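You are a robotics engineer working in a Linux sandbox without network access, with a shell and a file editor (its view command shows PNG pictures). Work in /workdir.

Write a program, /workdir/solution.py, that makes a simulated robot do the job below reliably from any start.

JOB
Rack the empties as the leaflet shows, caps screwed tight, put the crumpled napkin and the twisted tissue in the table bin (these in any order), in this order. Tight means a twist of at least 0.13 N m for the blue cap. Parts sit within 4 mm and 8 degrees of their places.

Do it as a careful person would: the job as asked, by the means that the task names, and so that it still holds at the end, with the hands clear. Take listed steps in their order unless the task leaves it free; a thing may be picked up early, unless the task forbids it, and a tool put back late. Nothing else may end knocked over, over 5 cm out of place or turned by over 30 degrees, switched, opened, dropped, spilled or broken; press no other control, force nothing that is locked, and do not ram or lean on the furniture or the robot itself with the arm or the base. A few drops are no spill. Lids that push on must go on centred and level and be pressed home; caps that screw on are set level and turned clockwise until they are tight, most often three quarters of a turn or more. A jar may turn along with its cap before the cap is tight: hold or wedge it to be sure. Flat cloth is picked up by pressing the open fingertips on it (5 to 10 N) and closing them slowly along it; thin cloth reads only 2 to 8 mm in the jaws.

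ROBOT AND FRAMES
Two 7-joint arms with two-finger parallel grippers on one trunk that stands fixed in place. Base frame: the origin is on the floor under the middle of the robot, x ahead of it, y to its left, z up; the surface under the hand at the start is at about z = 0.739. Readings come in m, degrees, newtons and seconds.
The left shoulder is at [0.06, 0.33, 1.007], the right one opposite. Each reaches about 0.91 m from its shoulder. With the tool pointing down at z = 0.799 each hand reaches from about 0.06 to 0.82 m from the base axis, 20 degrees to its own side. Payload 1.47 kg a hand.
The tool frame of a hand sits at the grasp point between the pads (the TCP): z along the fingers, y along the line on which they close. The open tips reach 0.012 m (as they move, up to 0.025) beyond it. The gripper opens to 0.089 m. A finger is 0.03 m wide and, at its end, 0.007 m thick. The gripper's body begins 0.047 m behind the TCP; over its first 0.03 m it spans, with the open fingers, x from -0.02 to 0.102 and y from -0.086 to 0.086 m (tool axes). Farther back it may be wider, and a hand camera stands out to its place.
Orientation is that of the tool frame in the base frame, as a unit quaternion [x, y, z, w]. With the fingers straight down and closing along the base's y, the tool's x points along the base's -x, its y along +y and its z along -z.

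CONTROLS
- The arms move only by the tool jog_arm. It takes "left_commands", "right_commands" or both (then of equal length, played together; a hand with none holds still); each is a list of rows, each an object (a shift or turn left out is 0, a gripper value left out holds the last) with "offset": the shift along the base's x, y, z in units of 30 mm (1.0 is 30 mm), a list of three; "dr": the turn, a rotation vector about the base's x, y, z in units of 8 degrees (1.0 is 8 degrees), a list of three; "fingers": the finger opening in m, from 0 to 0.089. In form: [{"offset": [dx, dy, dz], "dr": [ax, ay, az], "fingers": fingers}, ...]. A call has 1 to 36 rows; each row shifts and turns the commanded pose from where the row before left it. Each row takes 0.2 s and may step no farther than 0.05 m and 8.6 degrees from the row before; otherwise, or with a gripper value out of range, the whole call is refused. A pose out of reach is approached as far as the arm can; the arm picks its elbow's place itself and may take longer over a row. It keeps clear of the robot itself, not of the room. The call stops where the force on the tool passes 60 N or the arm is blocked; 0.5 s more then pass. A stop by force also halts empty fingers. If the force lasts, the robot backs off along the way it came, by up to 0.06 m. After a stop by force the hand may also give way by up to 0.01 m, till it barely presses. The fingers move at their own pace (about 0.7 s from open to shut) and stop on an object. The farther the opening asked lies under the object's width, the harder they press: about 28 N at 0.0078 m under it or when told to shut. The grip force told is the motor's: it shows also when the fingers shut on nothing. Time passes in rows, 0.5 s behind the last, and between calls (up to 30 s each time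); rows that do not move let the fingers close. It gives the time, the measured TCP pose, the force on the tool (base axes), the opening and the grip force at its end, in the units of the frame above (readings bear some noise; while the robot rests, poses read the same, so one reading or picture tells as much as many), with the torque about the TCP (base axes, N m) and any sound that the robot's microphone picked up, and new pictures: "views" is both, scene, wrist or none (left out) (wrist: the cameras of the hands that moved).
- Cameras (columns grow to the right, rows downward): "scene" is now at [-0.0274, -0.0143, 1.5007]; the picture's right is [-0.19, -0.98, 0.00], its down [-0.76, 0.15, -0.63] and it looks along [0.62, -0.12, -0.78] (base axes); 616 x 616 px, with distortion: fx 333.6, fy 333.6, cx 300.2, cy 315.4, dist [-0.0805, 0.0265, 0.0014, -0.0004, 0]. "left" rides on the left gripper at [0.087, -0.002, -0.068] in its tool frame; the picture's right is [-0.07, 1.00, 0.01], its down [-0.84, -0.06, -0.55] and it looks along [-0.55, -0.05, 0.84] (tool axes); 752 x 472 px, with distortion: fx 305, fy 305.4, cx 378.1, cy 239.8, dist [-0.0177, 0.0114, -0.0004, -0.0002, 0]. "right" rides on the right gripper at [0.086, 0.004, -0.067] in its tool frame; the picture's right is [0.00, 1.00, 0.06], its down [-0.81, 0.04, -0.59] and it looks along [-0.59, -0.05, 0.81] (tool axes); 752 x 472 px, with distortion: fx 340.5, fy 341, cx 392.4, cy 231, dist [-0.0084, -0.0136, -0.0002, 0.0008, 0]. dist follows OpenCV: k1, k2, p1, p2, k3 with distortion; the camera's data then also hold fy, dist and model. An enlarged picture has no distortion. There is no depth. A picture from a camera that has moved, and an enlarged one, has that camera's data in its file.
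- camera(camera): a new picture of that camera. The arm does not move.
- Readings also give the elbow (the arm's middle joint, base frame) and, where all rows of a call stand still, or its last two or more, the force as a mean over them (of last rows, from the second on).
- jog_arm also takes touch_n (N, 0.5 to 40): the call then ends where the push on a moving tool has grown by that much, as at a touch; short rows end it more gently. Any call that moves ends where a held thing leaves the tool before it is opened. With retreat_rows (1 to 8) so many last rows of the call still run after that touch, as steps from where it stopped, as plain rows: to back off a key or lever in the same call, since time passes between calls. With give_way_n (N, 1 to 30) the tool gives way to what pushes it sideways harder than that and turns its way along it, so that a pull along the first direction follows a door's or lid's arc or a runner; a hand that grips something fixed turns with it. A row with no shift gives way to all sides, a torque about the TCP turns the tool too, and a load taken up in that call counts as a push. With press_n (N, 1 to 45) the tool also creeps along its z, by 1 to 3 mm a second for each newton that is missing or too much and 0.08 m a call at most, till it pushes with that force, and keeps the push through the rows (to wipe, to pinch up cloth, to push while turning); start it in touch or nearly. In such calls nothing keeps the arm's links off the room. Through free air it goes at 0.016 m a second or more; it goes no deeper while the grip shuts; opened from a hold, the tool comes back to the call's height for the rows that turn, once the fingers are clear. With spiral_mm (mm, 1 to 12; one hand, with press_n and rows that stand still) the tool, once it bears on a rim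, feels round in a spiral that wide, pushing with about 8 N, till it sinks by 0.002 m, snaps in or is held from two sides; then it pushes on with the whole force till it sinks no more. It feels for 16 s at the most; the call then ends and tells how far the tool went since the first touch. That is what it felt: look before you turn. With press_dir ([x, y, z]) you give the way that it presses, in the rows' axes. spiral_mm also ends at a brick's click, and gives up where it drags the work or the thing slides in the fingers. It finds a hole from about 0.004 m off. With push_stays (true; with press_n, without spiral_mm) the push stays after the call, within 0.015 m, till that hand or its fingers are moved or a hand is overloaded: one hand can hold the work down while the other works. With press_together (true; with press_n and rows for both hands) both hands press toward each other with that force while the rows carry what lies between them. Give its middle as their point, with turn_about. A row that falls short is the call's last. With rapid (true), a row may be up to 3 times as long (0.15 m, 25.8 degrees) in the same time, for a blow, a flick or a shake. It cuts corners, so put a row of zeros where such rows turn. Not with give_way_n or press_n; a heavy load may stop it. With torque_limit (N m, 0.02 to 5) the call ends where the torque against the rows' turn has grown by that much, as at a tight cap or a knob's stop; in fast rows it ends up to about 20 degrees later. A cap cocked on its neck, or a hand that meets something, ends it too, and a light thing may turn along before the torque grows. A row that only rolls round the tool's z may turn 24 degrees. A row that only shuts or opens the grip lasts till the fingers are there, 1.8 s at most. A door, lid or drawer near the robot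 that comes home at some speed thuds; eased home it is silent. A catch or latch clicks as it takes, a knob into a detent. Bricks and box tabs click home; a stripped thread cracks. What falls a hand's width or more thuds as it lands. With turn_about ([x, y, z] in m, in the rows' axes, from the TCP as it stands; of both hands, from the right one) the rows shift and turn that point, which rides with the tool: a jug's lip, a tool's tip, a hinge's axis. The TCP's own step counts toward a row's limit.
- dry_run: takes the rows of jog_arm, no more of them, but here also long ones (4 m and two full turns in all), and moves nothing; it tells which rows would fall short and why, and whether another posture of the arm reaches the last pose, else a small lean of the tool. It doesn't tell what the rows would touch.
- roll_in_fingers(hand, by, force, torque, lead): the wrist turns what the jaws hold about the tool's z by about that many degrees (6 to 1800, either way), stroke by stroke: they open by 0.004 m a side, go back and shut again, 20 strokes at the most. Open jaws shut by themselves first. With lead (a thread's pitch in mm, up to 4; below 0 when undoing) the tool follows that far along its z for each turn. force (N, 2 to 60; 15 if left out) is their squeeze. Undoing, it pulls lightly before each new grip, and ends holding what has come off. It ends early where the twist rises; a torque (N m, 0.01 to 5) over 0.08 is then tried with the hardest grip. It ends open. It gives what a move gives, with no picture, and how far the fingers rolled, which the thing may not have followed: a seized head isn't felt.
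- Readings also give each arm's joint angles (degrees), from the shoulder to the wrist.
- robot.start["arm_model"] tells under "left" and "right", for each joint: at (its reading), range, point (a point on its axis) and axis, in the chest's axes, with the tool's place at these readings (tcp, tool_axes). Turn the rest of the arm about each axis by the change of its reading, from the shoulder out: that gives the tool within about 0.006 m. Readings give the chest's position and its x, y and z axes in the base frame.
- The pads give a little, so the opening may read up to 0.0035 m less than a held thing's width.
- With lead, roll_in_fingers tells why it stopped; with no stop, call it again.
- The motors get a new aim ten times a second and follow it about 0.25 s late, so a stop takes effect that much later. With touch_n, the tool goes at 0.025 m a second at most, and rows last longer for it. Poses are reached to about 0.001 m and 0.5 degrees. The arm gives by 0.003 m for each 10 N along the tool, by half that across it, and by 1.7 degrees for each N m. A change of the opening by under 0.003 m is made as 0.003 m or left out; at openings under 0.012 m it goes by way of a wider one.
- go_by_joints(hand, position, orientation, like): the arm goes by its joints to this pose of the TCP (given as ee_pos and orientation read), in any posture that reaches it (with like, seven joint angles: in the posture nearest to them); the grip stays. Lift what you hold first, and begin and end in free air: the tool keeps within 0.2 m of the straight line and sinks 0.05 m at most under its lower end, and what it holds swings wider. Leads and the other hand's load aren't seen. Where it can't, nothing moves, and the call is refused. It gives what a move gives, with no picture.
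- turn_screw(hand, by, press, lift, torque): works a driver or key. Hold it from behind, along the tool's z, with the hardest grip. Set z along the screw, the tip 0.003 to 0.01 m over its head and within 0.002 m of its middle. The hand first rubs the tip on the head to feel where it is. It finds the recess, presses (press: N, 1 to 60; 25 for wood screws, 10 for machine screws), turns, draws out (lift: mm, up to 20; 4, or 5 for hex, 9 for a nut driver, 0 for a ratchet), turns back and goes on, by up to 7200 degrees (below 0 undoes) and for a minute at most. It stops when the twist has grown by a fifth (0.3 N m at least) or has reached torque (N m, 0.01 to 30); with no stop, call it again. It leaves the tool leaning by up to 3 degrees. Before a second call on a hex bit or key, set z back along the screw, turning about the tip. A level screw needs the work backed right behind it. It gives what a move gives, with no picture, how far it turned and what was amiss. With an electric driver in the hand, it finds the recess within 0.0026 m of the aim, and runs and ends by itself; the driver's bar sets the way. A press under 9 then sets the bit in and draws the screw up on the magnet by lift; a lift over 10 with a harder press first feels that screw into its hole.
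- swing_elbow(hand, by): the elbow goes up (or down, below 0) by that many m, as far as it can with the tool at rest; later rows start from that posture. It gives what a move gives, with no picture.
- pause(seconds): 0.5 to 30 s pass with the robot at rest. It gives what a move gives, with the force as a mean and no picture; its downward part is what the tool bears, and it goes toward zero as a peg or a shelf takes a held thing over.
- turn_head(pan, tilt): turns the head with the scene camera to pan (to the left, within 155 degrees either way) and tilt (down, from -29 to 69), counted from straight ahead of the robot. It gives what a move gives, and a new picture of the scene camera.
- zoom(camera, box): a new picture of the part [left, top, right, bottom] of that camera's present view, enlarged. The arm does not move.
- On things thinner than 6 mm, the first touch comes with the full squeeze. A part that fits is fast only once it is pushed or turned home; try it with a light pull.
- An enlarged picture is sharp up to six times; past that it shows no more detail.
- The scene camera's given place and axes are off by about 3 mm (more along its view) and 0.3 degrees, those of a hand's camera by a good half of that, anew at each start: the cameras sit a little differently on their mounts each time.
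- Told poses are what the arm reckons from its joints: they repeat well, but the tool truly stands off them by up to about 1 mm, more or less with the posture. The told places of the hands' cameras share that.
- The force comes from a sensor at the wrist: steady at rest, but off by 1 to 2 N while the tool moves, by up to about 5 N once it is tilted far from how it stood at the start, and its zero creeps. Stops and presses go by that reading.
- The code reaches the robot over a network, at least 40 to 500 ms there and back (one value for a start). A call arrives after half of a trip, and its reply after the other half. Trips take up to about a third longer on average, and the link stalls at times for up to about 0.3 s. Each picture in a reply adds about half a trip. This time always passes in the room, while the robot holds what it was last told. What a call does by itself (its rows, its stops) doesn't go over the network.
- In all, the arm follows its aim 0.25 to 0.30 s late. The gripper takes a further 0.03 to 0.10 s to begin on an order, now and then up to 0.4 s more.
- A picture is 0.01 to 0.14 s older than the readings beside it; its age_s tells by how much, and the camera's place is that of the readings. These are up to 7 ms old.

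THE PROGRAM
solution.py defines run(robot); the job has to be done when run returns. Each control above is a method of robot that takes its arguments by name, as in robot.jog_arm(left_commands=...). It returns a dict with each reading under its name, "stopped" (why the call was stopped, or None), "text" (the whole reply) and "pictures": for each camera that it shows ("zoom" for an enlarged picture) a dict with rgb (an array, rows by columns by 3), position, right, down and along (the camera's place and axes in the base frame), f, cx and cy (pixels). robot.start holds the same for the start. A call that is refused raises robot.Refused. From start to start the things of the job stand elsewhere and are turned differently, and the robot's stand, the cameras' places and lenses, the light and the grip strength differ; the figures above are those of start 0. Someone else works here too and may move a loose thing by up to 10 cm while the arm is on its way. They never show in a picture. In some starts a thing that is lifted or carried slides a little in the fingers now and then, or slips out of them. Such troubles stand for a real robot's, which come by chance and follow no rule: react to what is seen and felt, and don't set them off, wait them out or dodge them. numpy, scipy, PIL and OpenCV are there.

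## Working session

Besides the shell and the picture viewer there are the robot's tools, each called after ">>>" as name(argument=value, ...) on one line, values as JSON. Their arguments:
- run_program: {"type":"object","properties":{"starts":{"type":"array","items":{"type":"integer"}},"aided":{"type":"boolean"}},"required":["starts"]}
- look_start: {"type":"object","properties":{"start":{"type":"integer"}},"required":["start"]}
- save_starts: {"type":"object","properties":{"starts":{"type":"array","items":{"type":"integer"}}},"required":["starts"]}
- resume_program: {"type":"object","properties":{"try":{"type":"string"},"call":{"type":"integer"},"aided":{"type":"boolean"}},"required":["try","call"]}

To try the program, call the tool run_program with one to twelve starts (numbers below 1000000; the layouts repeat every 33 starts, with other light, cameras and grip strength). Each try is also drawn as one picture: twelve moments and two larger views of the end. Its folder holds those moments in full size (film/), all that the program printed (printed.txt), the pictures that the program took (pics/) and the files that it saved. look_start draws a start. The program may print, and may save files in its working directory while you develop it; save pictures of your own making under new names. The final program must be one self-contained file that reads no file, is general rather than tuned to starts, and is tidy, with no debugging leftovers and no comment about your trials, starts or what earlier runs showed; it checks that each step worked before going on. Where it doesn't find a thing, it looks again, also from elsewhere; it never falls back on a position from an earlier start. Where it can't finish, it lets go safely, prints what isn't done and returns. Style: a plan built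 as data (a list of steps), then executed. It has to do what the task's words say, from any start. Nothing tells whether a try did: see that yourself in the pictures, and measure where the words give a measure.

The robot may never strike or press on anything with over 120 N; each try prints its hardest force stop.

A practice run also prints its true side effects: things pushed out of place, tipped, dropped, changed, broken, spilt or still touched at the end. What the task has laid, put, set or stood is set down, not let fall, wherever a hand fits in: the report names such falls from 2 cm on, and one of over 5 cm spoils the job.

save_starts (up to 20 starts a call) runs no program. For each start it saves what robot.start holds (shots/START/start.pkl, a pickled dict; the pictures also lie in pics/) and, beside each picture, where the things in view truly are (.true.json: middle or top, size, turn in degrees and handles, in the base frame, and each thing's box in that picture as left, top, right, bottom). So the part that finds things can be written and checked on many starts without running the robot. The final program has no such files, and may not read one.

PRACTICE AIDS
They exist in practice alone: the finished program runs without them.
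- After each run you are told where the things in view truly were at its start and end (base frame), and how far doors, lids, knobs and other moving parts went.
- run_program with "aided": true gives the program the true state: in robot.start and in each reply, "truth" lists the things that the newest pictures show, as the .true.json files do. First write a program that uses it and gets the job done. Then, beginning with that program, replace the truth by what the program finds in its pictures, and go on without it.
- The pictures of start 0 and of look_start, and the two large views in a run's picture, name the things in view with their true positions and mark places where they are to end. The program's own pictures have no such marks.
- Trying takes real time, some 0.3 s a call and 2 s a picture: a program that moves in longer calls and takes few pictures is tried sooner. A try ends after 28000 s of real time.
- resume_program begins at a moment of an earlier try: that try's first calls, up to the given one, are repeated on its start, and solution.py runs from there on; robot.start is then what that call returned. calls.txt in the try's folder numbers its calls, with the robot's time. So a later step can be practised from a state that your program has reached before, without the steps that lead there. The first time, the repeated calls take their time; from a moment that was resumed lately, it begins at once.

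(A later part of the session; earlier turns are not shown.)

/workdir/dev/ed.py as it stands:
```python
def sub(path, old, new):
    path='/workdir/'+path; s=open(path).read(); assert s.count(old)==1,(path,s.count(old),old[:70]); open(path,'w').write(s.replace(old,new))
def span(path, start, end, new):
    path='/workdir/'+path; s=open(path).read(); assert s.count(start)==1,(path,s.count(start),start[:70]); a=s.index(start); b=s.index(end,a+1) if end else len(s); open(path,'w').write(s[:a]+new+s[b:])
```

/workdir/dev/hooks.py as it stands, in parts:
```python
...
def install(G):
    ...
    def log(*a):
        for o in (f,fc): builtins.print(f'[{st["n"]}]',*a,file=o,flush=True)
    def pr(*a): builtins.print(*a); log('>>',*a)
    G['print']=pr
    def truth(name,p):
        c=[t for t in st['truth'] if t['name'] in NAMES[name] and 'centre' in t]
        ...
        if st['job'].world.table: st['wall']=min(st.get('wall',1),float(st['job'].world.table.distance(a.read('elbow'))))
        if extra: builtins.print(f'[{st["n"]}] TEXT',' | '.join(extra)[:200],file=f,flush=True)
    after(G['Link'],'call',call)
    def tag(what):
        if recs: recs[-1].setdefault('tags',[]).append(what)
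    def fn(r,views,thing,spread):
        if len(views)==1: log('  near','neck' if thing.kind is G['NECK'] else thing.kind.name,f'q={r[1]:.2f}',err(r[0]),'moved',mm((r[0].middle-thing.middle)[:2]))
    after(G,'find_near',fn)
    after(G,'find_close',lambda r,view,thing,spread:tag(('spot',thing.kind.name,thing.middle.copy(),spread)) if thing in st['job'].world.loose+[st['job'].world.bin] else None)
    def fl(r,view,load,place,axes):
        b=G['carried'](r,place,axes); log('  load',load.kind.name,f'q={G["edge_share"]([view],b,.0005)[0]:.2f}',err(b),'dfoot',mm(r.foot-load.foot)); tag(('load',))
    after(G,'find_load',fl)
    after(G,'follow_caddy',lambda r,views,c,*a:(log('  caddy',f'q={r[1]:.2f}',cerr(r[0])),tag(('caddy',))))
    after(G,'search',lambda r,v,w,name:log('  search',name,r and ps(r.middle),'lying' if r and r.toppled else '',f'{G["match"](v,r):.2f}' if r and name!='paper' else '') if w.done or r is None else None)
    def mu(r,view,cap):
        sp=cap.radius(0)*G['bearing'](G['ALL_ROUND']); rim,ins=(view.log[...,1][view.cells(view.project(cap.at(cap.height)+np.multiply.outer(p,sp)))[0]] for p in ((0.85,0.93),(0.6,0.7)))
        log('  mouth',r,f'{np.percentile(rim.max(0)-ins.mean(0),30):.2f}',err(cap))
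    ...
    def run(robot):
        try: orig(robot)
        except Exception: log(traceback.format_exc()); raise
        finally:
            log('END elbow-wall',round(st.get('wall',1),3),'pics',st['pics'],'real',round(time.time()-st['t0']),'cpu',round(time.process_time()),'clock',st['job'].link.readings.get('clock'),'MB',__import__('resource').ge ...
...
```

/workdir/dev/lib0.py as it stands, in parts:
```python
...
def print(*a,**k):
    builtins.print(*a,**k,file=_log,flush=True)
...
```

>>> run_program(starts=[42,44,46,47,49,50,51,52], aided=true)

```text
start 42: the program crashed; ended at 173 s after 79 calls; force stops 0; side effects: none; picture: runs/023_start42/film.png
truly, at the start (base frame, m): drained bottle middle [0.529, 0.065, 0.818], turned -1.0 degrees; drained bottle middle [0.612, -0.216, 0.759], turned -172.0 degrees; drained can middle [0.713, -0.132, 0.8], turned -44.0 degrees; used tumbler middle [0.68, 0.565, 0.777], turned -126.0 degrees; used tumbler middle [0.501, 0.268, 0.777], turned -1.0 degrees; paper cup middle [0.87, -0.194, 0.77], turned -29.0 degrees; blue cap middle [0.501, 0.201, 0.742], turned 8.0 degrees; blue cap middle [0.458, 0.163, 0.742], turned 25.0 degrees; crumpled napkin middle [0.485, 0.479, 0.748]; twisted tissue middle [0.527, 0.362, 0.746]; table bin middle [0.664, 0.375, 0.797], turned -169.0 degrees; clearing caddy middle [0.691, 0.126, 0.754], turned -73.0 degrees
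truly, at the end (base frame, m): drained bottle middle [0.529, 0.065, 0.818], turned -1.0 degrees; drained bottle middle [0.612, -0.216, 0.759], turned -172.0 degrees; drained can middle [0.713, -0.132, 0.8], turned -44.0 degrees; used tumbler middle [0.68, 0.565, 0.777], turned -126.0 degrees; used tumbler middle [0.501, 0.268, 0.777], turned -1.0 degrees; paper cup middle [0.87, -0.194, 0.77], turned -29.0 degrees; blue cap middle [0.501, 0.201, 0.742], turned 8.0 degrees; blue cap middle [0.458, 0.163, 0.742], turned 25.0 degrees; crumpled napkin middle [0.485, 0.479, 0.748]; twisted tissue middle [0.527, 0.362, 0.746]
Done: get bearings
Done: free the hemmed in
Not done: rack bottle (back left); rack bottle (back middle); screw on cap (back left); screw on cap (back middle); rack can (back right); rack glass (front left); rack glass (front middle); rack cup (front right); throw away paper; throw away paper; look it over
Traceback (most recent call last):
  File "/workdir/dev/hooks.py", line 90, in run
    try: orig(robot)
         ~~~~^^^^^^^
  File "solution.py", line 2075, in run
    if not job.carry_out(step):
           ~~~~~~~~~~~~~^^^^^^
  File "solution.py", line 1680, in carry_out
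    getattr(self, step.action)(step)
    ~~~~~~~~~~~~~~~~~~~~~~~~~~^^^^^^
  File "solution.py", line 1756, in rack
    arm = self.fetch(step)
  File "solution.py", line 1834, in fetch
    arm = self.take(transfer)
  File "solution.py", line 1857, in take
    self.spot(arm, thing, 0.024)
    ~~~~~~~~~^^^^^^^^^^^^^^^^^^^
  File "solution.py", line 1845, in spot
    found = find_close(view, thing, spread, 0.04 * min(self.world.setbacks, 3))
  File "/workdir/dev/hooks.py", line 26, in w
    r=orig(*a,**k); fn(r,*a,**k); return r
                    ~~^^^^^^^^^^
TypeError: install.<locals>.<lambda>() takes 4 positional arguments but 5 were given

start 44: the program crashed; ended at 146 s after 82 calls; force stops 0; side effects: none; picture: runs/023_start44/film.png
truly, at the start (base frame, m): drained bottle middle [0.448, 0.297, 0.822], turned 16.0 degrees; drained bottle middle [0.55, -0.315, 0.765], turned 178.0 degrees; drained can middle [0.826, -0.329, 0.804], turned -78.0 degrees; used tumbler middle [0.629, -0.474, 0.782], turned 76.0 degrees; used tumbler middle [0.658, -0.358, 0.782], turned 71.0 degrees; paper cup middle [0.537, 0.183, 0.775], turned -164.0 degrees; blue cap middle [0.491, -0.101, 0.748], turned 14.0 degrees; blue cap middle [0.553, -0.165, 0.748], turned 88.0 degrees; crumpled napkin middle [0.502, 0.394, 0.754]; table bin top [0.769, 0.402, 0.747], turned -46.0 degrees; twisted tissue middle [0.536, 0.274, 0.752]; clearing caddy middle [0.681, -0.031, 0.759], turned -112.0 degrees
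truly, at the end (base frame, m): drained bottle middle [0.448, 0.297, 0.822], turned 16.0 degrees; drained bottle middle [0.55, -0.315, 0.765], turned 178.0 degrees; drained can middle [0.826, -0.329, 0.804], turned -78.0 degrees; used tumbler middle [0.629, -0.474, 0.782], turned 76.0 degrees; used tumbler middle [0.658, -0.358, 0.782], turned 71.0 degrees; paper cup middle [0.537, 0.183, 0.775], turned -164.0 degrees; blue cap middle [0.491, -0.101, 0.748], turned 14.0 degrees; blue cap middle [0.553, -0.165, 0.748], turned 88.0 degrees; crumpled napkin middle [0.502, 0.394, 0.754]; twisted tissue middle [0.536, 0.274, 0.752]
Done: get bearings
Done: free the hemmed in
Not done: rack bottle (back left); rack bottle (back middle); screw on cap (back left); screw on cap (back middle); rack can (back right); rack glass (front left); rack glass (front middle); rack cup (front right); throw away paper; throw away paper; look it over
Traceback (most recent call last):
  File "/workdir/dev/hooks.py", line 90, in run
    try: orig(robot)
         ~~~~^^^^^^^
  File "solution.py", line 2075, in run
    if not job.carry_out(step):
           ~~~~~~~~~~~~~^^^^^^
  File "solution.py", line 1680, in carry_out
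    getattr(self, step.action)(step)
    ~~~~~~~~~~~~~~~~~~~~~~~~~~^^^^^^
  File "solution.py", line 1756, in rack
    arm = self.fetch(step)
  File "solution.py", line 1834, in fetch
    arm = self.take(transfer)
  File "solution.py", line 1857, in take
    self.spot(arm, thing, 0.024)
    ~~~~~~~~~^^^^^^^^^^^^^^^^^^^
  File "solution.py", line 1845, in spot
    found = find_close(view, thing, spread, 0.04 * min(self.world.setbacks, 3))
  File "/workdir/dev/hooks.py", line 26, in w
    r=orig(*a,**k); fn(r,*a,**k); return r
                    ~~^^^^^^^^^^
TypeError: install.<locals>.<lambda>() takes 4 positional arguments but 5 were given

start 46: the program crashed; ended at 157 s after 84 calls; force stops 0; side effects: none; picture: runs/023_start46/film.png
truly, at the start (base frame, m): drained bottle middle [0.583, -0.762, 0.835], turned -20.0 degrees; drained bottle middle [0.354, -0.562, 0.772], turned 127.0 degrees; drained can middle [0.441, -0.296, 0.815], turned 42.0 degrees; used tumbler middle [0.571, -0.197, 0.791], turned 131.0 degrees; used tumbler middle [0.875, -0.089, 0.791], turned 101.0 degrees; paper cup middle [0.442, -0.714, 0.783], turned -34.0 degrees; blue cap middle [0.469, -0.229, 0.753], turned 132.0 degrees; blue cap middle [0.455, -0.6, 0.753], turned -61.0 degrees; crumpled napkin middle [0.721, -0.003, 0.759]; twisted tissue middle [0.665, -0.114, 0.757]; clearing caddy middle [0.589, -0.409, 0.766], turned -128.0 degrees; leaflet middle [0.826, -0.518, 0.888], turned -135.0 degrees; table bin middle [0.739, -0.208, 0.811], turned 79.0 degrees
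truly, at the end (base frame, m): drained bottle middle [0.583, -0.762, 0.835], turned -20.0 degrees; drained bottle middle [0.354, -0.562, 0.772], turned 127.0 degrees; drained can middle [0.441, -0.296, 0.815], turned 42.0 degrees; used tumbler middle [0.571, -0.197, 0.791], turned 131.0 degrees; used tumbler middle [0.875, -0.089, 0.791], turned 101.0 degrees; paper cup middle [0.442, -0.714, 0.783], turned -34.0 degrees; blue cap middle [0.469, -0.229, 0.753], turned 132.0 degrees; blue cap middle [0.455, -0.6, 0.753], turned -61.0 degrees; crumpled napkin middle [0.721, -0.003, 0.759]; twisted tissue middle [0.665, -0.114, 0.757]
Done: get bearings
Done: free the hemmed in
Not done: rack bottle (back left); rack bottle (back middle); screw on cap (back left); screw on cap (back middle); rack can (back right); rack glass (front left); rack glass (front middle); rack cup (front right); throw away paper; throw away paper; look it over
Traceback (most recent call last):
  File "/workdir/dev/hooks.py", line 90, in run
    try: orig(robot)
         ~~~~^^^^^^^
  File "solution.py", line 2075, in run
    if not job.carry_out(step):
           ~~~~~~~~~~~~~^^^^^^
  File "solution.py", line 1680, in carry_out
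    getattr(self, step.action)(step)
    ~~~~~~~~~~~~~~~~~~~~~~~~~~^^^^^^
  File "solution.py", line 1756, in rack
    arm = self.fetch(step)
  File "solution.py", line 1834, in fetch
    arm = self.take(transfer)
  File "solution.py", line 1857, in take
    self.spot(arm, thing, 0.024)
    ~~~~~~~~~^^^^^^^^^^^^^^^^^^^
  File "solution.py", line 1845, in spot
    found = find_close(view, thing, spread, 0.04 * min(self.world.setbacks, 3))
  File "/workdir/dev/hooks.py", line 26, in w
    r=orig(*a,**k); fn(r,*a,**k); return r
                    ~~^^^^^^^^^^
TypeError: install.<locals>.<lambda>() takes 4 positional arguments but 5 were given

start 47: the program crashed; ended at 203 s after 108 calls; force stops 0; side effects: none; picture: runs/023_start47/film.png
truly, at the start (base frame, m): drained bottle middle [0.499, -0.312, 0.814], turned -10.0 degrees; drained bottle middle [0.431, -0.463, 0.755], turned 140.0 degrees; drained can middle [0.65, -0.478, 0.796], turned 92.0 degrees; used tumbler middle [0.674, 0.101, 0.773], turned 115.0 degrees; used tumbler middle [0.568, -0.639, 0.773], turned 19.0 degrees; paper cup middle [0.591, -0.061, 0.766], turned 144.0 degrees; blue cap middle [0.451, -0.163, 0.737], turned -100.0 degrees; blue cap middle [0.413, -0.295, 0.737], turned -171.0 degrees; crumpled napkin middle [0.6, 0.145, 0.744]; table bin top [0.808, -0.012, 0.736], turned -22.0 degrees; twisted tissue middle [0.594, 0.02, 0.742]
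truly, at the end (base frame, m): drained bottle middle [0.499, -0.312, 0.814], turned -10.0 degrees; drained bottle middle [0.431, -0.463, 0.755], turned 140.0 degrees; drained can middle [0.65, -0.478, 0.796], turned 92.0 degrees; used tumbler middle [0.674, 0.101, 0.773], turned 115.0 degrees; used tumbler middle [0.568, -0.639, 0.773], turned 19.0 degrees; paper cup middle [0.508, -0.035, 0.766], turned 143.0 degrees; blue cap middle [0.451, -0.163, 0.737], turned -100.0 degrees; blue cap middle [0.413, -0.295, 0.737], turned -171.0 degrees; crumpled napkin middle [0.6, 0.145, 0.744]; twisted tissue middle [0.594, 0.02, 0.742]
Done: get bearings
Done: free the hemmed in
Not done: rack bottle (back left); rack bottle (back middle); screw on cap (back left); screw on cap (back middle); rack can (back right); rack glass (front left); rack glass (front middle); rack cup (front right); throw away paper; throw away paper; look it over
Traceback (most recent call last):
  File "/workdir/dev/hooks.py", line 90, in run
    try: orig(robot)
         ~~~~^^^^^^^
  File "solution.py", line 2075, in run
    if not job.carry_out(step):
           ~~~~~~~~~~~~~^^^^^^
  File "solution.py", line 1680, in carry_out
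    getattr(self, step.action)(step)
    ~~~~~~~~~~~~~~~~~~~~~~~~~~^^^^^^
  File "solution.py", line 1756, in rack
    arm = self.fetch(step)
  File "solution.py", line 1834, in fetch
    arm = self.take(transfer)
  File "solution.py", line 1857, in take
    self.spot(arm, thing, 0.024)
    ~~~~~~~~~^^^^^^^^^^^^^^^^^^^
  File "solution.py", line 1845, in spot
    found = find_close(view, thing, spread, 0.04 * min(self.world.setbacks, 3))
  File "/workdir/dev/hooks.py", line 26, in w
    r=orig(*a,**k); fn(r,*a,**k); return r
                    ~~^^^^^^^^^^
TypeError: install.<locals>.<lambda>() takes 4 positional arguments but 5 were given

start 49: the program crashed; ended at 146 s after 76 calls; force stops 0; side effects: none; picture: runs/023_start49/film.png
truly, at the start (base frame, m): drained bottle middle [0.689, -0.291, 0.825], turned 62.0 degrees; drained bottle middle [0.476, -0.345, 0.764], turned 174.0 degrees; drained can middle [0.455, -0.178, 0.806], turned 176.0 degrees; used tumbler middle [0.59, -0.21, 0.783], turned 9.0 degrees; used tumbler middle [0.635, -0.371, 0.783], turned -3.0 degrees; paper cup middle [0.615, 0.402, 0.775], turned 30.0 degrees; blue cap middle [0.432, 0.034, 0.746], turned 5.0 degrees; blue cap middle [0.427, 0.196, 0.746], turned -42.0 degrees; crumpled napkin middle [0.44, 0.373, 0.752]; twisted tissue middle [0.476, 0.254, 0.75]; table bin middle [0.654, 0.22, 0.803], turned -66.0 degrees; clearing caddy middle [0.637, -0.014, 0.759], turned -100.0 degrees
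truly, at the end (base frame, m): drained bottle middle [0.689, -0.291, 0.825], turned 62.0 degrees; drained bottle middle [0.476, -0.345, 0.764], turned 174.0 degrees; drained can middle [0.455, -0.178, 0.806], turned 176.0 degrees; used tumbler middle [0.59, -0.21, 0.783], turned 9.0 degrees; used tumbler middle [0.635, -0.371, 0.783], turned -3.0 degrees; paper cup middle [0.615, 0.402, 0.775], turned 30.0 degrees; blue cap middle [0.432, 0.034, 0.746], turned 5.0 degrees; blue cap middle [0.427, 0.196, 0.746], turned -42.0 degrees; crumpled napkin middle [0.44, 0.373, 0.752]; table bin top [0.654, 0.22, 0.744], turned -66.0 degrees; twisted tissue middle [0.476, 0.254, 0.75]
Done: get bearings
Done: free the hemmed in
Not done: rack bottle (back left); rack bottle (back middle); screw on cap (back left); screw on cap (back middle); rack can (back right); rack glass (front left); rack glass (front middle); rack cup (front right); throw away paper; throw away paper; look it over
Traceback (most recent call last):
  File "/workdir/dev/hooks.py", line 90, in run
    try: orig(robot)
         ~~~~^^^^^^^
  File "solution.py", line 2075, in run
    if not job.carry_out(step):
           ~~~~~~~~~~~~~^^^^^^
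  File "solution.py", line 1680, in carry_out
    getattr(self, step.action)(step)
    ~~~~~~~~~~~~~~~~~~~~~~~~~~^^^^^^
  File "solution.py", line 1756, in rack
    arm = self.fetch(step)
  File "solution.py", line 1834, in fetch
    arm = self.take(transfer)
  File "solution.py", line 1857, in take
    self.spot(arm, thing, 0.024)
    ~~~~~~~~~^^^^^^^^^^^^^^^^^^^
  File "solution.py", line 1845, in spot
    found = find_close(view, thing, spread, 0.04 * min(self.world.setbacks, 3))
  File "/workdir/dev/hooks.py", line 26, in w
    r=orig(*a,**k); fn(r,*a,**k); return r
                    ~~^^^^^^^^^^
TypeError: install.<locals>.<lambda>() takes 4 positional arguments but 5 were given

start 50: the program crashed; ended at 148 s after 81 calls; force stops 0; side effects: none; picture: runs/023_start50/film.png
truly, at the start (base frame, m): drained bottle middle [0.66, -0.339, 0.827], turned 5.0 degrees; drained bottle middle [0.569, -0.379, 0.77], turned 178.0 degrees; drained can middle [0.723, 0.383, 0.809], turned -132.0 degrees; used tumbler middle [0.547, 0.014, 0.788], turned 138.0 degrees; used tumbler middle [0.804, -0.42, 0.788], turned 10.0 degrees; paper cup middle [0.56, -0.136, 0.78], turned -160.0 degrees; blue cap middle [0.528, -0.047, 0.753], turned 35.0 degrees; blue cap middle [0.626, 0.107, 0.753], turned 64.0 degrees; crumpled napkin middle [0.565, 0.303, 0.76]; twisted tissue middle [0.589, 0.181, 0.758]; clearing caddy middle [0.707, -0.117, 0.765], turned -71.0 degrees; table bin middle [0.767, 0.182, 0.815], turned 1.0 degrees
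truly, at the end (base frame, m): drained bottle middle [0.66, -0.339, 0.827], turned 5.0 degrees; drained bottle middle [0.569, -0.379, 0.77], turned 178.0 degrees; drained can middle [0.723, 0.383, 0.809], turned -132.0 degrees; used tumbler middle [0.547, 0.014, 0.788], turned 138.0 degrees; used tumbler middle [0.804, -0.42, 0.788], turned 10.0 degrees; paper cup middle [0.56, -0.136, 0.78], turned -160.0 degrees; blue cap middle [0.528, -0.047, 0.753], turned 35.0 degrees; blue cap middle [0.626, 0.107, 0.753], turned 64.0 degrees; crumpled napkin middle [0.565, 0.303, 0.76]; twisted tissue middle [0.589, 0.181, 0.758]
Done: get bearings
Done: free the hemmed in
Not done: rack bottle (back left); rack bottle (back middle); screw on cap (back left); screw on cap (back middle); rack can (back right); rack glass (front left); rack glass (front middle); rack cup (front right); throw away paper; throw away paper; look it over
Traceback (most recent call last):
  File "/workdir/dev/hooks.py", line 90, in run
    try: orig(robot)
         ~~~~^^^^^^^
  File "solution.py", line 2075, in run
    if not job.carry_out(step):
           ~~~~~~~~~~~~~^^^^^^
  File "solution.py", line 1680, in carry_out
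    getattr(self, step.action)(step)
    ~~~~~~~~~~~~~~~~~~~~~~~~~~^^^^^^
  File "solution.py", line 1756, in rack
    arm = self.fetch(step)
  File "solution.py", line 1834, in fetch
    arm = self.take(transfer)
  File "solution.py", line 1857, in take
    self.spot(arm, thing, 0.024)
    ~~~~~~~~~^^^^^^^^^^^^^^^^^^^
  File "solution.py", line 1845, in spot
    found = find_close(view, thing, spread, 0.04 * min(self.world.setbacks, 3))
  File "/workdir/dev/hooks.py", line 26, in w
    r=orig(*a,**k); fn(r,*a,**k); return r
                    ~~^^^^^^^^^^
TypeError: install.<locals>.<lambda>() takes 4 positional arguments but 5 were given

start 51: the program crashed; ended at 166 s after 79 calls; force stops 0; side effects: none; picture: runs/023_start51/film.png
truly, at the start (base frame, m): drained bottle middle [0.626, -0.526, 0.816], turned 10.0 degrees; drained bottle middle [0.546, -0.474, 0.76], turned 173.0 degrees; drained can middle [0.9, 0.19, 0.799], turned 158.0 degrees; used tumbler middle [0.535, -0.196, 0.777], turned 50.0 degrees; used tumbler middle [0.511, 0.004, 0.777], turned 120.0 degrees; paper cup middle [0.685, -0.418, 0.77], turned -82.0 degrees; blue cap middle [0.468, -0.248, 0.743], turned 156.0 degrees; blue cap middle [0.568, -0.109, 0.743], turned -105.0 degrees; crumpled napkin middle [0.644, 0.272, 0.75]; twisted tissue middle [0.637, 0.147, 0.748]
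truly, at the end (base frame, m): drained bottle middle [0.626, -0.526, 0.816], turned 10.0 degrees; drained bottle middle [0.546, -0.474, 0.76], turned 173.0 degrees; drained can middle [0.9, 0.19, 0.799], turned 158.0 degrees; used tumbler middle [0.535, -0.196, 0.777], turned 50.0 degrees; used tumbler middle [0.511, 0.004, 0.777], turned 120.0 degrees; paper cup middle [0.685, -0.418, 0.77], turned -82.0 degrees; blue cap middle [0.468, -0.248, 0.743], turned 156.0 degrees; blue cap middle [0.568, -0.109, 0.743], turned -105.0 degrees; crumpled napkin middle [0.644, 0.272, 0.75]; twisted tissue middle [0.637, 0.147, 0.748]
Done: get bearings
Done: free the hemmed in
Not done: rack bottle (back left); rack bottle (back middle); screw on cap (back left); screw on cap (back middle); rack can (back right); rack glass (front left); rack glass (front middle); rack cup (front right); throw away paper; throw away paper; look it over
Traceback (most recent call last):
  File "/workdir/dev/hooks.py", line 90, in run
    try: orig(robot)
         ~~~~^^^^^^^
  File "solution.py", line 2075, in run
    if not job.carry_out(step):
           ~~~~~~~~~~~~~^^^^^^
  File "solution.py", line 1680, in carry_out
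    getattr(self, step.action)(step)
    ~~~~~~~~~~~~~~~~~~~~~~~~~~^^^^^^
  File "solution.py", line 1756, in rack
    arm = self.fetch(step)
  File "solution.py", line 1834, in fetch
    arm = self.take(transfer)
  File "solution.py", line 1857, in take
    self.spot(arm, thing, 0.024)
    ~~~~~~~~~^^^^^^^^^^^^^^^^^^^
  File "solution.py", line 1845, in spot
    found = find_close(view, thing, spread, 0.04 * min(self.world.setbacks, 3))
  File "/workdir/dev/hooks.py", line 26, in w
    r=orig(*a,**k); fn(r,*a,**k); return r
                    ~~^^^^^^^^^^
TypeError: install.<locals>.<lambda>() takes 4 positional arguments but 5 were given

start 52: the program crashed; ended at 186 s after 82 calls; force stops 0; side effects: none; picture: runs/023_start52/film.png
truly, at the start (base frame, m): drained bottle middle [0.79, 0.042, 0.819], turned 53.0 degrees; drained bottle middle [0.574, -0.327, 0.761], turned 139.0 degrees; drained can middle [0.45, -0.084, 0.801], turned -43.0 degrees; used tumbler middle [0.428, 0.258, 0.779], turned -126.0 degrees; used tumbler middle [0.793, -0.239, 0.779], turned 69.0 degrees; paper cup middle [0.469, 0.476, 0.771], turned -154.0 degrees; blue cap middle [0.605, -0.23, 0.744], turned -93.0 degrees; blue cap middle [0.47, 0.132, 0.744], turned 48.0 degrees; crumpled napkin middle [0.472, 0.392, 0.75]; table bin top [0.649, 0.296, 0.743], turned 115.0 degrees; twisted tissue middle [0.506, 0.272, 0.748]; clearing caddy middle [0.611, -0.013, 0.756], turned -101.0 degrees; table bin middle [0.649, 0.296, 0.805], turned 115.0 degrees
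truly, at the end (base frame, m): drained bottle middle [0.79, 0.042, 0.819], turned 53.0 degrees; drained bottle middle [0.574, -0.327, 0.761], turned 139.0 degrees; drained can middle [0.45, -0.084, 0.801], turned -43.0 degrees; used tumbler middle [0.428, 0.258, 0.779], turned -126.0 degrees; used tumbler middle [0.793, -0.239, 0.779], turned 69.0 degrees; paper cup middle [0.469, 0.476, 0.771], turned -154.0 degrees; blue cap middle [0.605, -0.23, 0.744], turned -93.0 degrees; blue cap middle [0.47, 0.132, 0.744], turned 48.0 degrees; crumpled napkin middle [0.472, 0.392, 0.75]; twisted tissue middle [0.506, 0.272, 0.748]
Done: get bearings
Done: free the hemmed in
Not done: rack bottle (back left); rack bottle (back middle); screw on cap (back left); screw on cap (back middle); rack can (back right); rack glass (front left); rack glass (front middle); rack cup (front right); throw away paper; throw away paper; look it over
Traceback (most recent call last):
  File "/workdir/dev/hooks.py", line 90, in run
    try: orig(robot)
         ~~~~^^^^^^^
  File "solution.py", line 2075, in run
    if not job.carry_out(step):
           ~~~~~~~~~~~~~^^^^^^
  File "solution.py", line 1680, in carry_out
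    getattr(self, step.action)(step)
    ~~~~~~~~~~~~~~~~~~~~~~~~~~^^^^^^
  File "solution.py", line 1756, in rack
    arm = self.fetch(step)
  File "solution.py", line 1834, in fetch
    arm = self.take(transfer)
  File "solution.py", line 1857, in take
    self.spot(arm, thing, 0.024)
    ~~~~~~~~~^^^^^^^^^^^^^^^^^^^
  File "solution.py", line 1845, in spot
    found = find_close(view, thing, spread, 0.04 * min(self.world.setbacks, 3))
  File "/workdir/dev/hooks.py", line 26, in w
    r=orig(*a,**k); fn(r,*a,**k); return r
                    ~~^^^^^^^^^^
TypeError: install.<locals>.<lambda>() takes 4 positional arguments but 5 were given
```

```bash
cd /workdir && python3 - <<'E'
import sys; sys.path.insert(0,'/workdir/dev')
from ed import *
sub('dev/hooks.py',"lambda r,view,thing,spread:tag","lambda r,view,thing,spread,*a:tag")
sub('dev/hooks.py',"            r=orig(*a,**k); fn(r,*a,**k); return r","""            r=orig(*a,**k)
            try: fn(r,*a,**k)
            except Exception as e: log('HOOK Error',name,repr(e))
            return r""")
sub('dev/hooks.py',"except Exception: log(traceback.format_exc()); raise","except Exception as e: log(traceback.format_exc()); builtins.print('CRASHED',repr(e))")
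sub('dev/hooks.py',"    def pr(*a): builtins.print(*a); log('>>',*a)","""    def pr(*a):
        log('>>',*a)
        if a[0]=='Not done:': builtins.print(a[0],a[1][:40])""")
E
tail -qn1 runs/023*/log.txt; rm -rf runs/023*/pics runs/023*/film; dev/build
```

```text
[79] END elbow-wall 0.217 pics 26 real 181 cpu 38 clock 173.1 MB 792
[82] END elbow-wall 0.291 pics 26 real 163 cpu 38 clock 145.6 MB 808
[84] END elbow-wall 0.311 pics 26 real 206 cpu 38 clock 157.2 MB 806
[108] END elbow-wall 0.356 pics 26 real 236 cpu 39 clock 202.7 MB 809
[76] END elbow-wall 0.268 pics 26 real 197 cpu 37 clock 145.7 MB 706
[81] END elbow-wall 0.325 pics 26 real 191 cpu 38 clock 147.9 MB 787
[79] END elbow-wall 0.188 pics 26 real 212 cpu 37 clock 165.4 MB 792
[82] END elbow-wall 0.228 pics 26 real 214 cpu 42 clock 185.7 MB 787
2086 solution.py
```

>>> run_program(starts=[42,44,46,47,49,50,51,52], aided=true)

```text
start 42: the program ran to its end; ended at 904 s after 431 calls; force stops 0; side effects: none; picture: runs/024_start42/film.png
truly, at the start (base frame, m): drained bottle middle [0.529, 0.065, 0.818], turned -1.0 degrees; drained bottle middle [0.612, -0.216, 0.759], turned -172.0 degrees; drained can middle [0.713, -0.132, 0.8], turned -44.0 degrees; used tumbler middle [0.68, 0.565, 0.777], turned -126.0 degrees; used tumbler middle [0.501, 0.268, 0.777], turned -1.0 degrees; paper cup middle [0.87, -0.194, 0.77], turned -29.0 degrees; blue cap middle [0.501, 0.201, 0.742], turned 8.0 degrees; blue cap middle [0.458, 0.163, 0.742], turned 25.0 degrees; crumpled napkin middle [0.485, 0.479, 0.748]; twisted tissue middle [0.527, 0.362, 0.746]; table bin middle [0.664, 0.375, 0.797], turned -169.0 degrees; clearing caddy middle [0.691, 0.126, 0.754], turned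 -73.0 degrees
truly, at the end (base frame, m): drained bottle middle [0.708, 0.223, 0.824], turned -10.0 degrees; drained bottle middle [0.733, 0.14, 0.824], turned -67.0 degrees; drained can middle [0.759, 0.055, 0.805], turned -43.0 degrees; used tumbler middle [0.631, 0.198, 0.783], turned -87.0 degrees; used tumbler middle [0.656, 0.114, 0.783], turned -11.0 degrees; paper cup middle [0.683, 0.033, 0.775], turned 1.0 degrees; blue cap middle [0.733, 0.14, 0.903], turned 145.0 degrees; blue cap middle [0.708, 0.223, 0.903], turned -74.0 degrees; crumpled napkin middle [0.633, 0.357, 0.758]; table bin top [0.664, 0.375, 0.74], turned -169.0 degrees; twisted tissue middle [0.668, 0.392, 0.751]

start 44: the program ran to its end; ended at 828 s after 576 calls; force stops 0; side effects: none; picture: runs/024_start44/film.png
truly, at the start (base frame, m): drained bottle middle [0.448, 0.297, 0.822], turned 16.0 degrees; drained bottle middle [0.55, -0.315, 0.765], turned 178.0 degrees; drained can middle [0.826, -0.329, 0.804], turned -78.0 degrees; used tumbler middle [0.629, -0.474, 0.782], turned 76.0 degrees; used tumbler middle [0.658, -0.358, 0.782], turned 71.0 degrees; paper cup middle [0.537, 0.183, 0.775], turned -164.0 degrees; blue cap middle [0.491, -0.101, 0.748], turned 14.0 degrees; blue cap middle [0.553, -0.165, 0.748], turned 88.0 degrees; crumpled napkin middle [0.502, 0.394, 0.754]; table bin top [0.769, 0.402, 0.747], turned -46.0 degrees; twisted tissue middle [0.536, 0.274, 0.752]; clearing caddy middle [0.681, -0.031, 0.759], turned -112.0 degrees
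truly, at the end (base frame, m): drained bottle middle [0.753, 0.033, 0.828], turned -80.0 degrees; drained bottle middle [0.72, -0.046, 0.828], turned -103.0 degrees; drained can middle [0.69, -0.126, 0.81], turned -58.0 degrees; used tumbler middle [0.679, 0.061, 0.788], turned -64.0 degrees; used tumbler middle [0.55, -0.357, 0.766], turned 91.0 degrees; paper cup middle [0.537, 0.183, 0.775], turned -164.0 degrees; blue cap middle [0.753, 0.033, 0.906], turned -161.0 degrees; blue cap middle [0.72, -0.046, 0.906], turned -105.0 degrees; crumpled napkin middle [0.502, 0.394, 0.754]; twisted tissue middle [0.536, 0.274, 0.752]
Not done: rack glass (front middle); rack cup (fro

start 46: the program did not end by itself; ended at 27 s after 19 calls; force stops 0; side effects: none; picture: runs/024_start46/film.png
truly, at the start (base frame, m): drained bottle middle [0.583, -0.762, 0.835], turned -20.0 degrees; drained bottle middle [0.354, -0.562, 0.772], turned 127.0 degrees; drained can middle [0.441, -0.296, 0.815], turned 42.0 degrees; used tumbler middle [0.571, -0.197, 0.791], turned 131.0 degrees; used tumbler middle [0.875, -0.089, 0.791], turned 101.0 degrees; paper cup middle [0.442, -0.714, 0.783], turned -34.0 degrees; blue cap middle [0.469, -0.229, 0.753], turned 132.0 degrees; blue cap middle [0.455, -0.6, 0.753], turned -61.0 degrees; crumpled napkin middle [0.721, -0.003, 0.759]; twisted tissue middle [0.665, -0.114, 0.757]; clearing caddy middle [0.589, -0.409, 0.766], turned -128.0 degrees; leaflet middle [0.826, -0.518, 0.888], turned -135.0 degrees; table bin middle [0.739, -0.208, 0.811], turned 79.0 degrees
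truly, at the end (base frame, m): drained bottle middle [0.583, -0.762, 0.835], turned -20.0 degrees; drained bottle middle [0.354, -0.562, 0.772], turned 127.0 degrees; drained can middle [0.441, -0.296, 0.815], turned 42.0 degrees; used tumbler middle [0.571, -0.197, 0.791], turned 131.0 degrees; used tumbler middle [0.875, -0.089, 0.791], turned 101.0 degrees; paper cup middle [0.442, -0.714, 0.783], turned -34.0 degrees; blue cap middle [0.469, -0.229, 0.753], turned 132.0 degrees; blue cap middle [0.455, -0.6, 0.753], turned -61.0 degrees; crumpled napkin middle [0.721, -0.003, 0.759]; twisted tissue middle [0.665, -0.114, 0.757]

start 47: the program did not end by itself; ended at 27 s after 18 calls; force stops 0; side effects: none; picture: runs/024_start47/film.png
truly, at the start (base frame, m): drained bottle middle [0.499, -0.312, 0.814], turned -10.0 degrees; drained bottle middle [0.431, -0.463, 0.755], turned 140.0 degrees; drained can middle [0.65, -0.478, 0.796], turned 92.0 degrees; used tumbler middle [0.674, 0.101, 0.773], turned 115.0 degrees; used tumbler middle [0.568, -0.639, 0.773], turned 19.0 degrees; paper cup middle [0.591, -0.061, 0.766], turned 144.0 degrees; blue cap middle [0.451, -0.163, 0.737], turned -100.0 degrees; blue cap middle [0.413, -0.295, 0.737], turned -171.0 degrees; crumpled napkin middle [0.6, 0.145, 0.744]; table bin top [0.808, -0.012, 0.736], turned -22.0 degrees; twisted tissue middle [0.594, 0.02, 0.742]
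truly, at the end (base frame, m): drained bottle middle [0.499, -0.312, 0.814], turned -10.0 degrees; drained bottle middle [0.431, -0.463, 0.755], turned 140.0 degrees; drained can middle [0.65, -0.478, 0.796], turned 92.0 degrees; used tumbler middle [0.674, 0.101, 0.773], turned 115.0 degrees; used tumbler middle [0.568, -0.639, 0.773], turned 19.0 degrees; paper cup middle [0.591, -0.061, 0.766], turned 144.0 degrees; blue cap middle [0.451, -0.163, 0.737], turned -100.0 degrees; blue cap middle [0.413, -0.295, 0.737], turned -171.0 degrees; crumpled napkin middle [0.6, 0.145, 0.744]; twisted tissue middle [0.594, 0.02, 0.742]

start 49: the program ran to its end; ended at 818 s after 468 calls; force stops 0; side effects: clr can broken; picture: runs/024_start49/film.png
truly, at the start (base frame, m): drained bottle middle [0.689, -0.291, 0.825], turned 62.0 degrees; drained bottle middle [0.476, -0.345, 0.764], turned 174.0 degrees; drained can middle [0.455, -0.178, 0.806], turned 176.0 degrees; used tumbler middle [0.59, -0.21, 0.783], turned 9.0 degrees; used tumbler middle [0.635, -0.371, 0.783], turned -3.0 degrees; paper cup middle [0.615, 0.402, 0.775], turned 30.0 degrees; blue cap middle [0.432, 0.034, 0.746], turned 5.0 degrees; blue cap middle [0.427, 0.196, 0.746], turned -42.0 degrees; crumpled napkin middle [0.44, 0.373, 0.752]; twisted tissue middle [0.476, 0.254, 0.75]; table bin middle [0.654, 0.22, 0.803], turned -66.0 degrees; clearing caddy middle [0.637, -0.014, 0.759], turned -100.0 degrees
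truly, at the end (base frame, m): drained bottle middle [0.697, 0.068, 0.831], turned 65.0 degrees; drained bottle middle [0.681, -0.021, 0.831], turned -157.0 degrees; drained can middle [0.666, -0.111, 0.812], turned -174.0 degrees; used tumbler middle [0.615, 0.082, 0.789], turned 28.0 degrees; used tumbler middle [0.6, -0.008, 0.789], turned 27.0 degrees; paper cup middle [0.584, -0.098, 0.781], turned -40.0 degrees; blue cap middle [0.697, 0.068, 0.913], turned -107.0 degrees; blue cap middle [0.681, -0.021, 0.913], turned 161.0 degrees; crumpled napkin middle [0.62, 0.215, 0.759]; table bin top [0.654, 0.22, 0.744], turned -66.0 degrees; twisted tissue middle [0.655, 0.218, 0.757]

start 50: the program ran to its end; ended at 894 s after 534 calls; force stops 0; side effects: none; picture: runs/024_start50/film.png
truly, at the start (base frame, m): drained bottle middle [0.66, -0.339, 0.827], turned 5.0 degrees; drained bottle middle [0.569, -0.379, 0.77], turned 178.0 degrees; drained can middle [0.723, 0.383, 0.809], turned -132.0 degrees; used tumbler middle [0.547, 0.014, 0.788], turned 138.0 degrees; used tumbler middle [0.804, -0.42, 0.788], turned 10.0 degrees; paper cup middle [0.56, -0.136, 0.78], turned -160.0 degrees; blue cap middle [0.528, -0.047, 0.753], turned 35.0 degrees; blue cap middle [0.626, 0.107, 0.753], turned 64.0 degrees; crumpled napkin middle [0.565, 0.303, 0.76]; twisted tissue middle [0.589, 0.181, 0.758]; clearing caddy middle [0.707, -0.117, 0.765], turned -71.0 degrees; table bin middle [0.767, 0.182, 0.815], turned 1.0 degrees
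truly, at the end (base frame, m): drained bottle middle [0.721, -0.021, 0.833], turned -16.0 degrees; drained bottle middle [0.748, -0.102, 0.833], turned 140.0 degrees; drained can middle [0.775, -0.183, 0.815], turned -142.0 degrees; used tumbler middle [0.648, -0.047, 0.793], turned 160.0 degrees; used tumbler middle [0.675, -0.128, 0.793], turned 80.0 degrees; paper cup middle [0.7, -0.209, 0.786], turned 110.0 degrees; blue cap middle [0.748, -0.102, 0.91], turned 75.0 degrees; blue cap middle [0.721, -0.021, 0.91], turned -111.0 degrees; crumpled napkin middle [0.784, 0.216, 0.767]; twisted tissue middle [0.771, 0.158, 0.763]

start 51: the program ran to its end; ended at 910 s after 487 calls; force stops 0; side effects: none; picture: runs/024_start51/film.png
truly, at the start (base frame, m): drained bottle middle [0.626, -0.526, 0.816], turned 10.0 degrees; drained bottle middle [0.546, -0.474, 0.76], turned 173.0 degrees; drained can middle [0.9, 0.19, 0.799], turned 158.0 degrees; used tumbler middle [0.535, -0.196, 0.777], turned 50.0 degrees; used tumbler middle [0.511, 0.004, 0.777], turned 120.0 degrees; paper cup middle [0.685, -0.418, 0.77], turned -82.0 degrees; blue cap middle [0.468, -0.248, 0.743], turned 156.0 degrees; blue cap middle [0.568, -0.109, 0.743], turned -105.0 degrees; crumpled napkin middle [0.644, 0.272, 0.75]; twisted tissue middle [0.637, 0.147, 0.748]
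truly, at the end (base frame, m): drained bottle middle [0.773, -0.085, 0.822], turned 26.0 degrees; drained bottle middle [0.748, -0.164, 0.822], turned 176.0 degrees; drained can middle [0.725, -0.246, 0.804], turned 128.0 degrees; used tumbler middle [0.675, -0.143, 0.783], turned -31.0 degrees; used tumbler middle [0.698, -0.063, 0.783], turned 110.0 degrees; paper cup middle [0.652, -0.224, 0.776], turned -133.0 degrees; blue cap middle [0.773, -0.085, 0.898], turned -69.0 degrees; blue cap middle [0.748, -0.164, 0.898], turned 44.0 degrees; crumpled napkin middle [0.763, 0.077, 0.757]; twisted tissue middle [0.773, 0.041, 0.753]

start 52: the program ran to its end; ended at 766 s after 401 calls; force stops 0; side effects: clr bottle broken; clr bottle broken; picture: runs/024_start52/film.png
truly, at the start (base frame, m): drained bottle middle [0.79, 0.042, 0.819], turned 53.0 degrees; drained bottle middle [0.574, -0.327, 0.761], turned 139.0 degrees; drained can middle [0.45, -0.084, 0.801], turned -43.0 degrees; used tumbler middle [0.428, 0.258, 0.779], turned -126.0 degrees; used tumbler middle [0.793, -0.239, 0.779], turned 69.0 degrees; paper cup middle [0.469, 0.476, 0.771], turned -154.0 degrees; blue cap middle [0.605, -0.23, 0.744], turned -93.0 degrees; blue cap middle [0.47, 0.132, 0.744], turned 48.0 degrees; crumpled napkin middle [0.472, 0.392, 0.75]; table bin top [0.649, 0.296, 0.743], turned 115.0 degrees; twisted tissue middle [0.506, 0.272, 0.748]; clearing caddy middle [0.611, -0.013, 0.756], turned -101.0 degrees; table bin middle [0.649, 0.296, 0.805], turned 115.0 degrees
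truly, at the end (base frame, m): drained bottle middle [0.67, 0.065, 0.825], turned 54.0 degrees; drained bottle middle [0.574, -0.329, 0.761], turned 139.0 degrees; drained can middle [0.45, -0.084, 0.801], turned -43.0 degrees; used tumbler middle [0.428, 0.258, 0.779], turned -126.0 degrees; used tumbler middle [0.793, -0.239, 0.779], turned 69.0 degrees; paper cup middle [0.469, 0.476, 0.771], turned -154.0 degrees; blue cap middle [0.605, -0.23, 0.744], turned -93.0 degrees; blue cap middle [0.47, 0.132, 0.744], turned 48.0 degrees; crumpled napkin middle [0.472, 0.392, 0.75]; table bin top [0.649, 0.296, 0.743], turned 115.0 degrees; twisted tissue middle [0.506, 0.272, 0.748]
Not done: rack bottle (back middle); screw on cap
```

```bash
cd /workdir; ls; ls runs* 2>/dev/null | tail -20; wc -l src/*
```

```text
dev
out
pics
runs
shots
solution.py
src
start0
022_start42
022_start43
022_start44
022_start45
023_start42
023_start44
023_start46
023_start47
023_start49
023_start50
023_start51
023_start52
024_start42
024_start44
024_start46
024_start47
024_start49
024_start50
024_start51
024_start52
    74 src/00_head.py
    31 src/05_steps.py
   327 src/10_world.py
    95 src/15_hand.py
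   188 src/20_view.py
   208 src/25_find.py
    83 src/27_stock.py
   383 src/30_plan.py
   155 src/40_arms.py
   535 src/50_job.py
  2079 total
```

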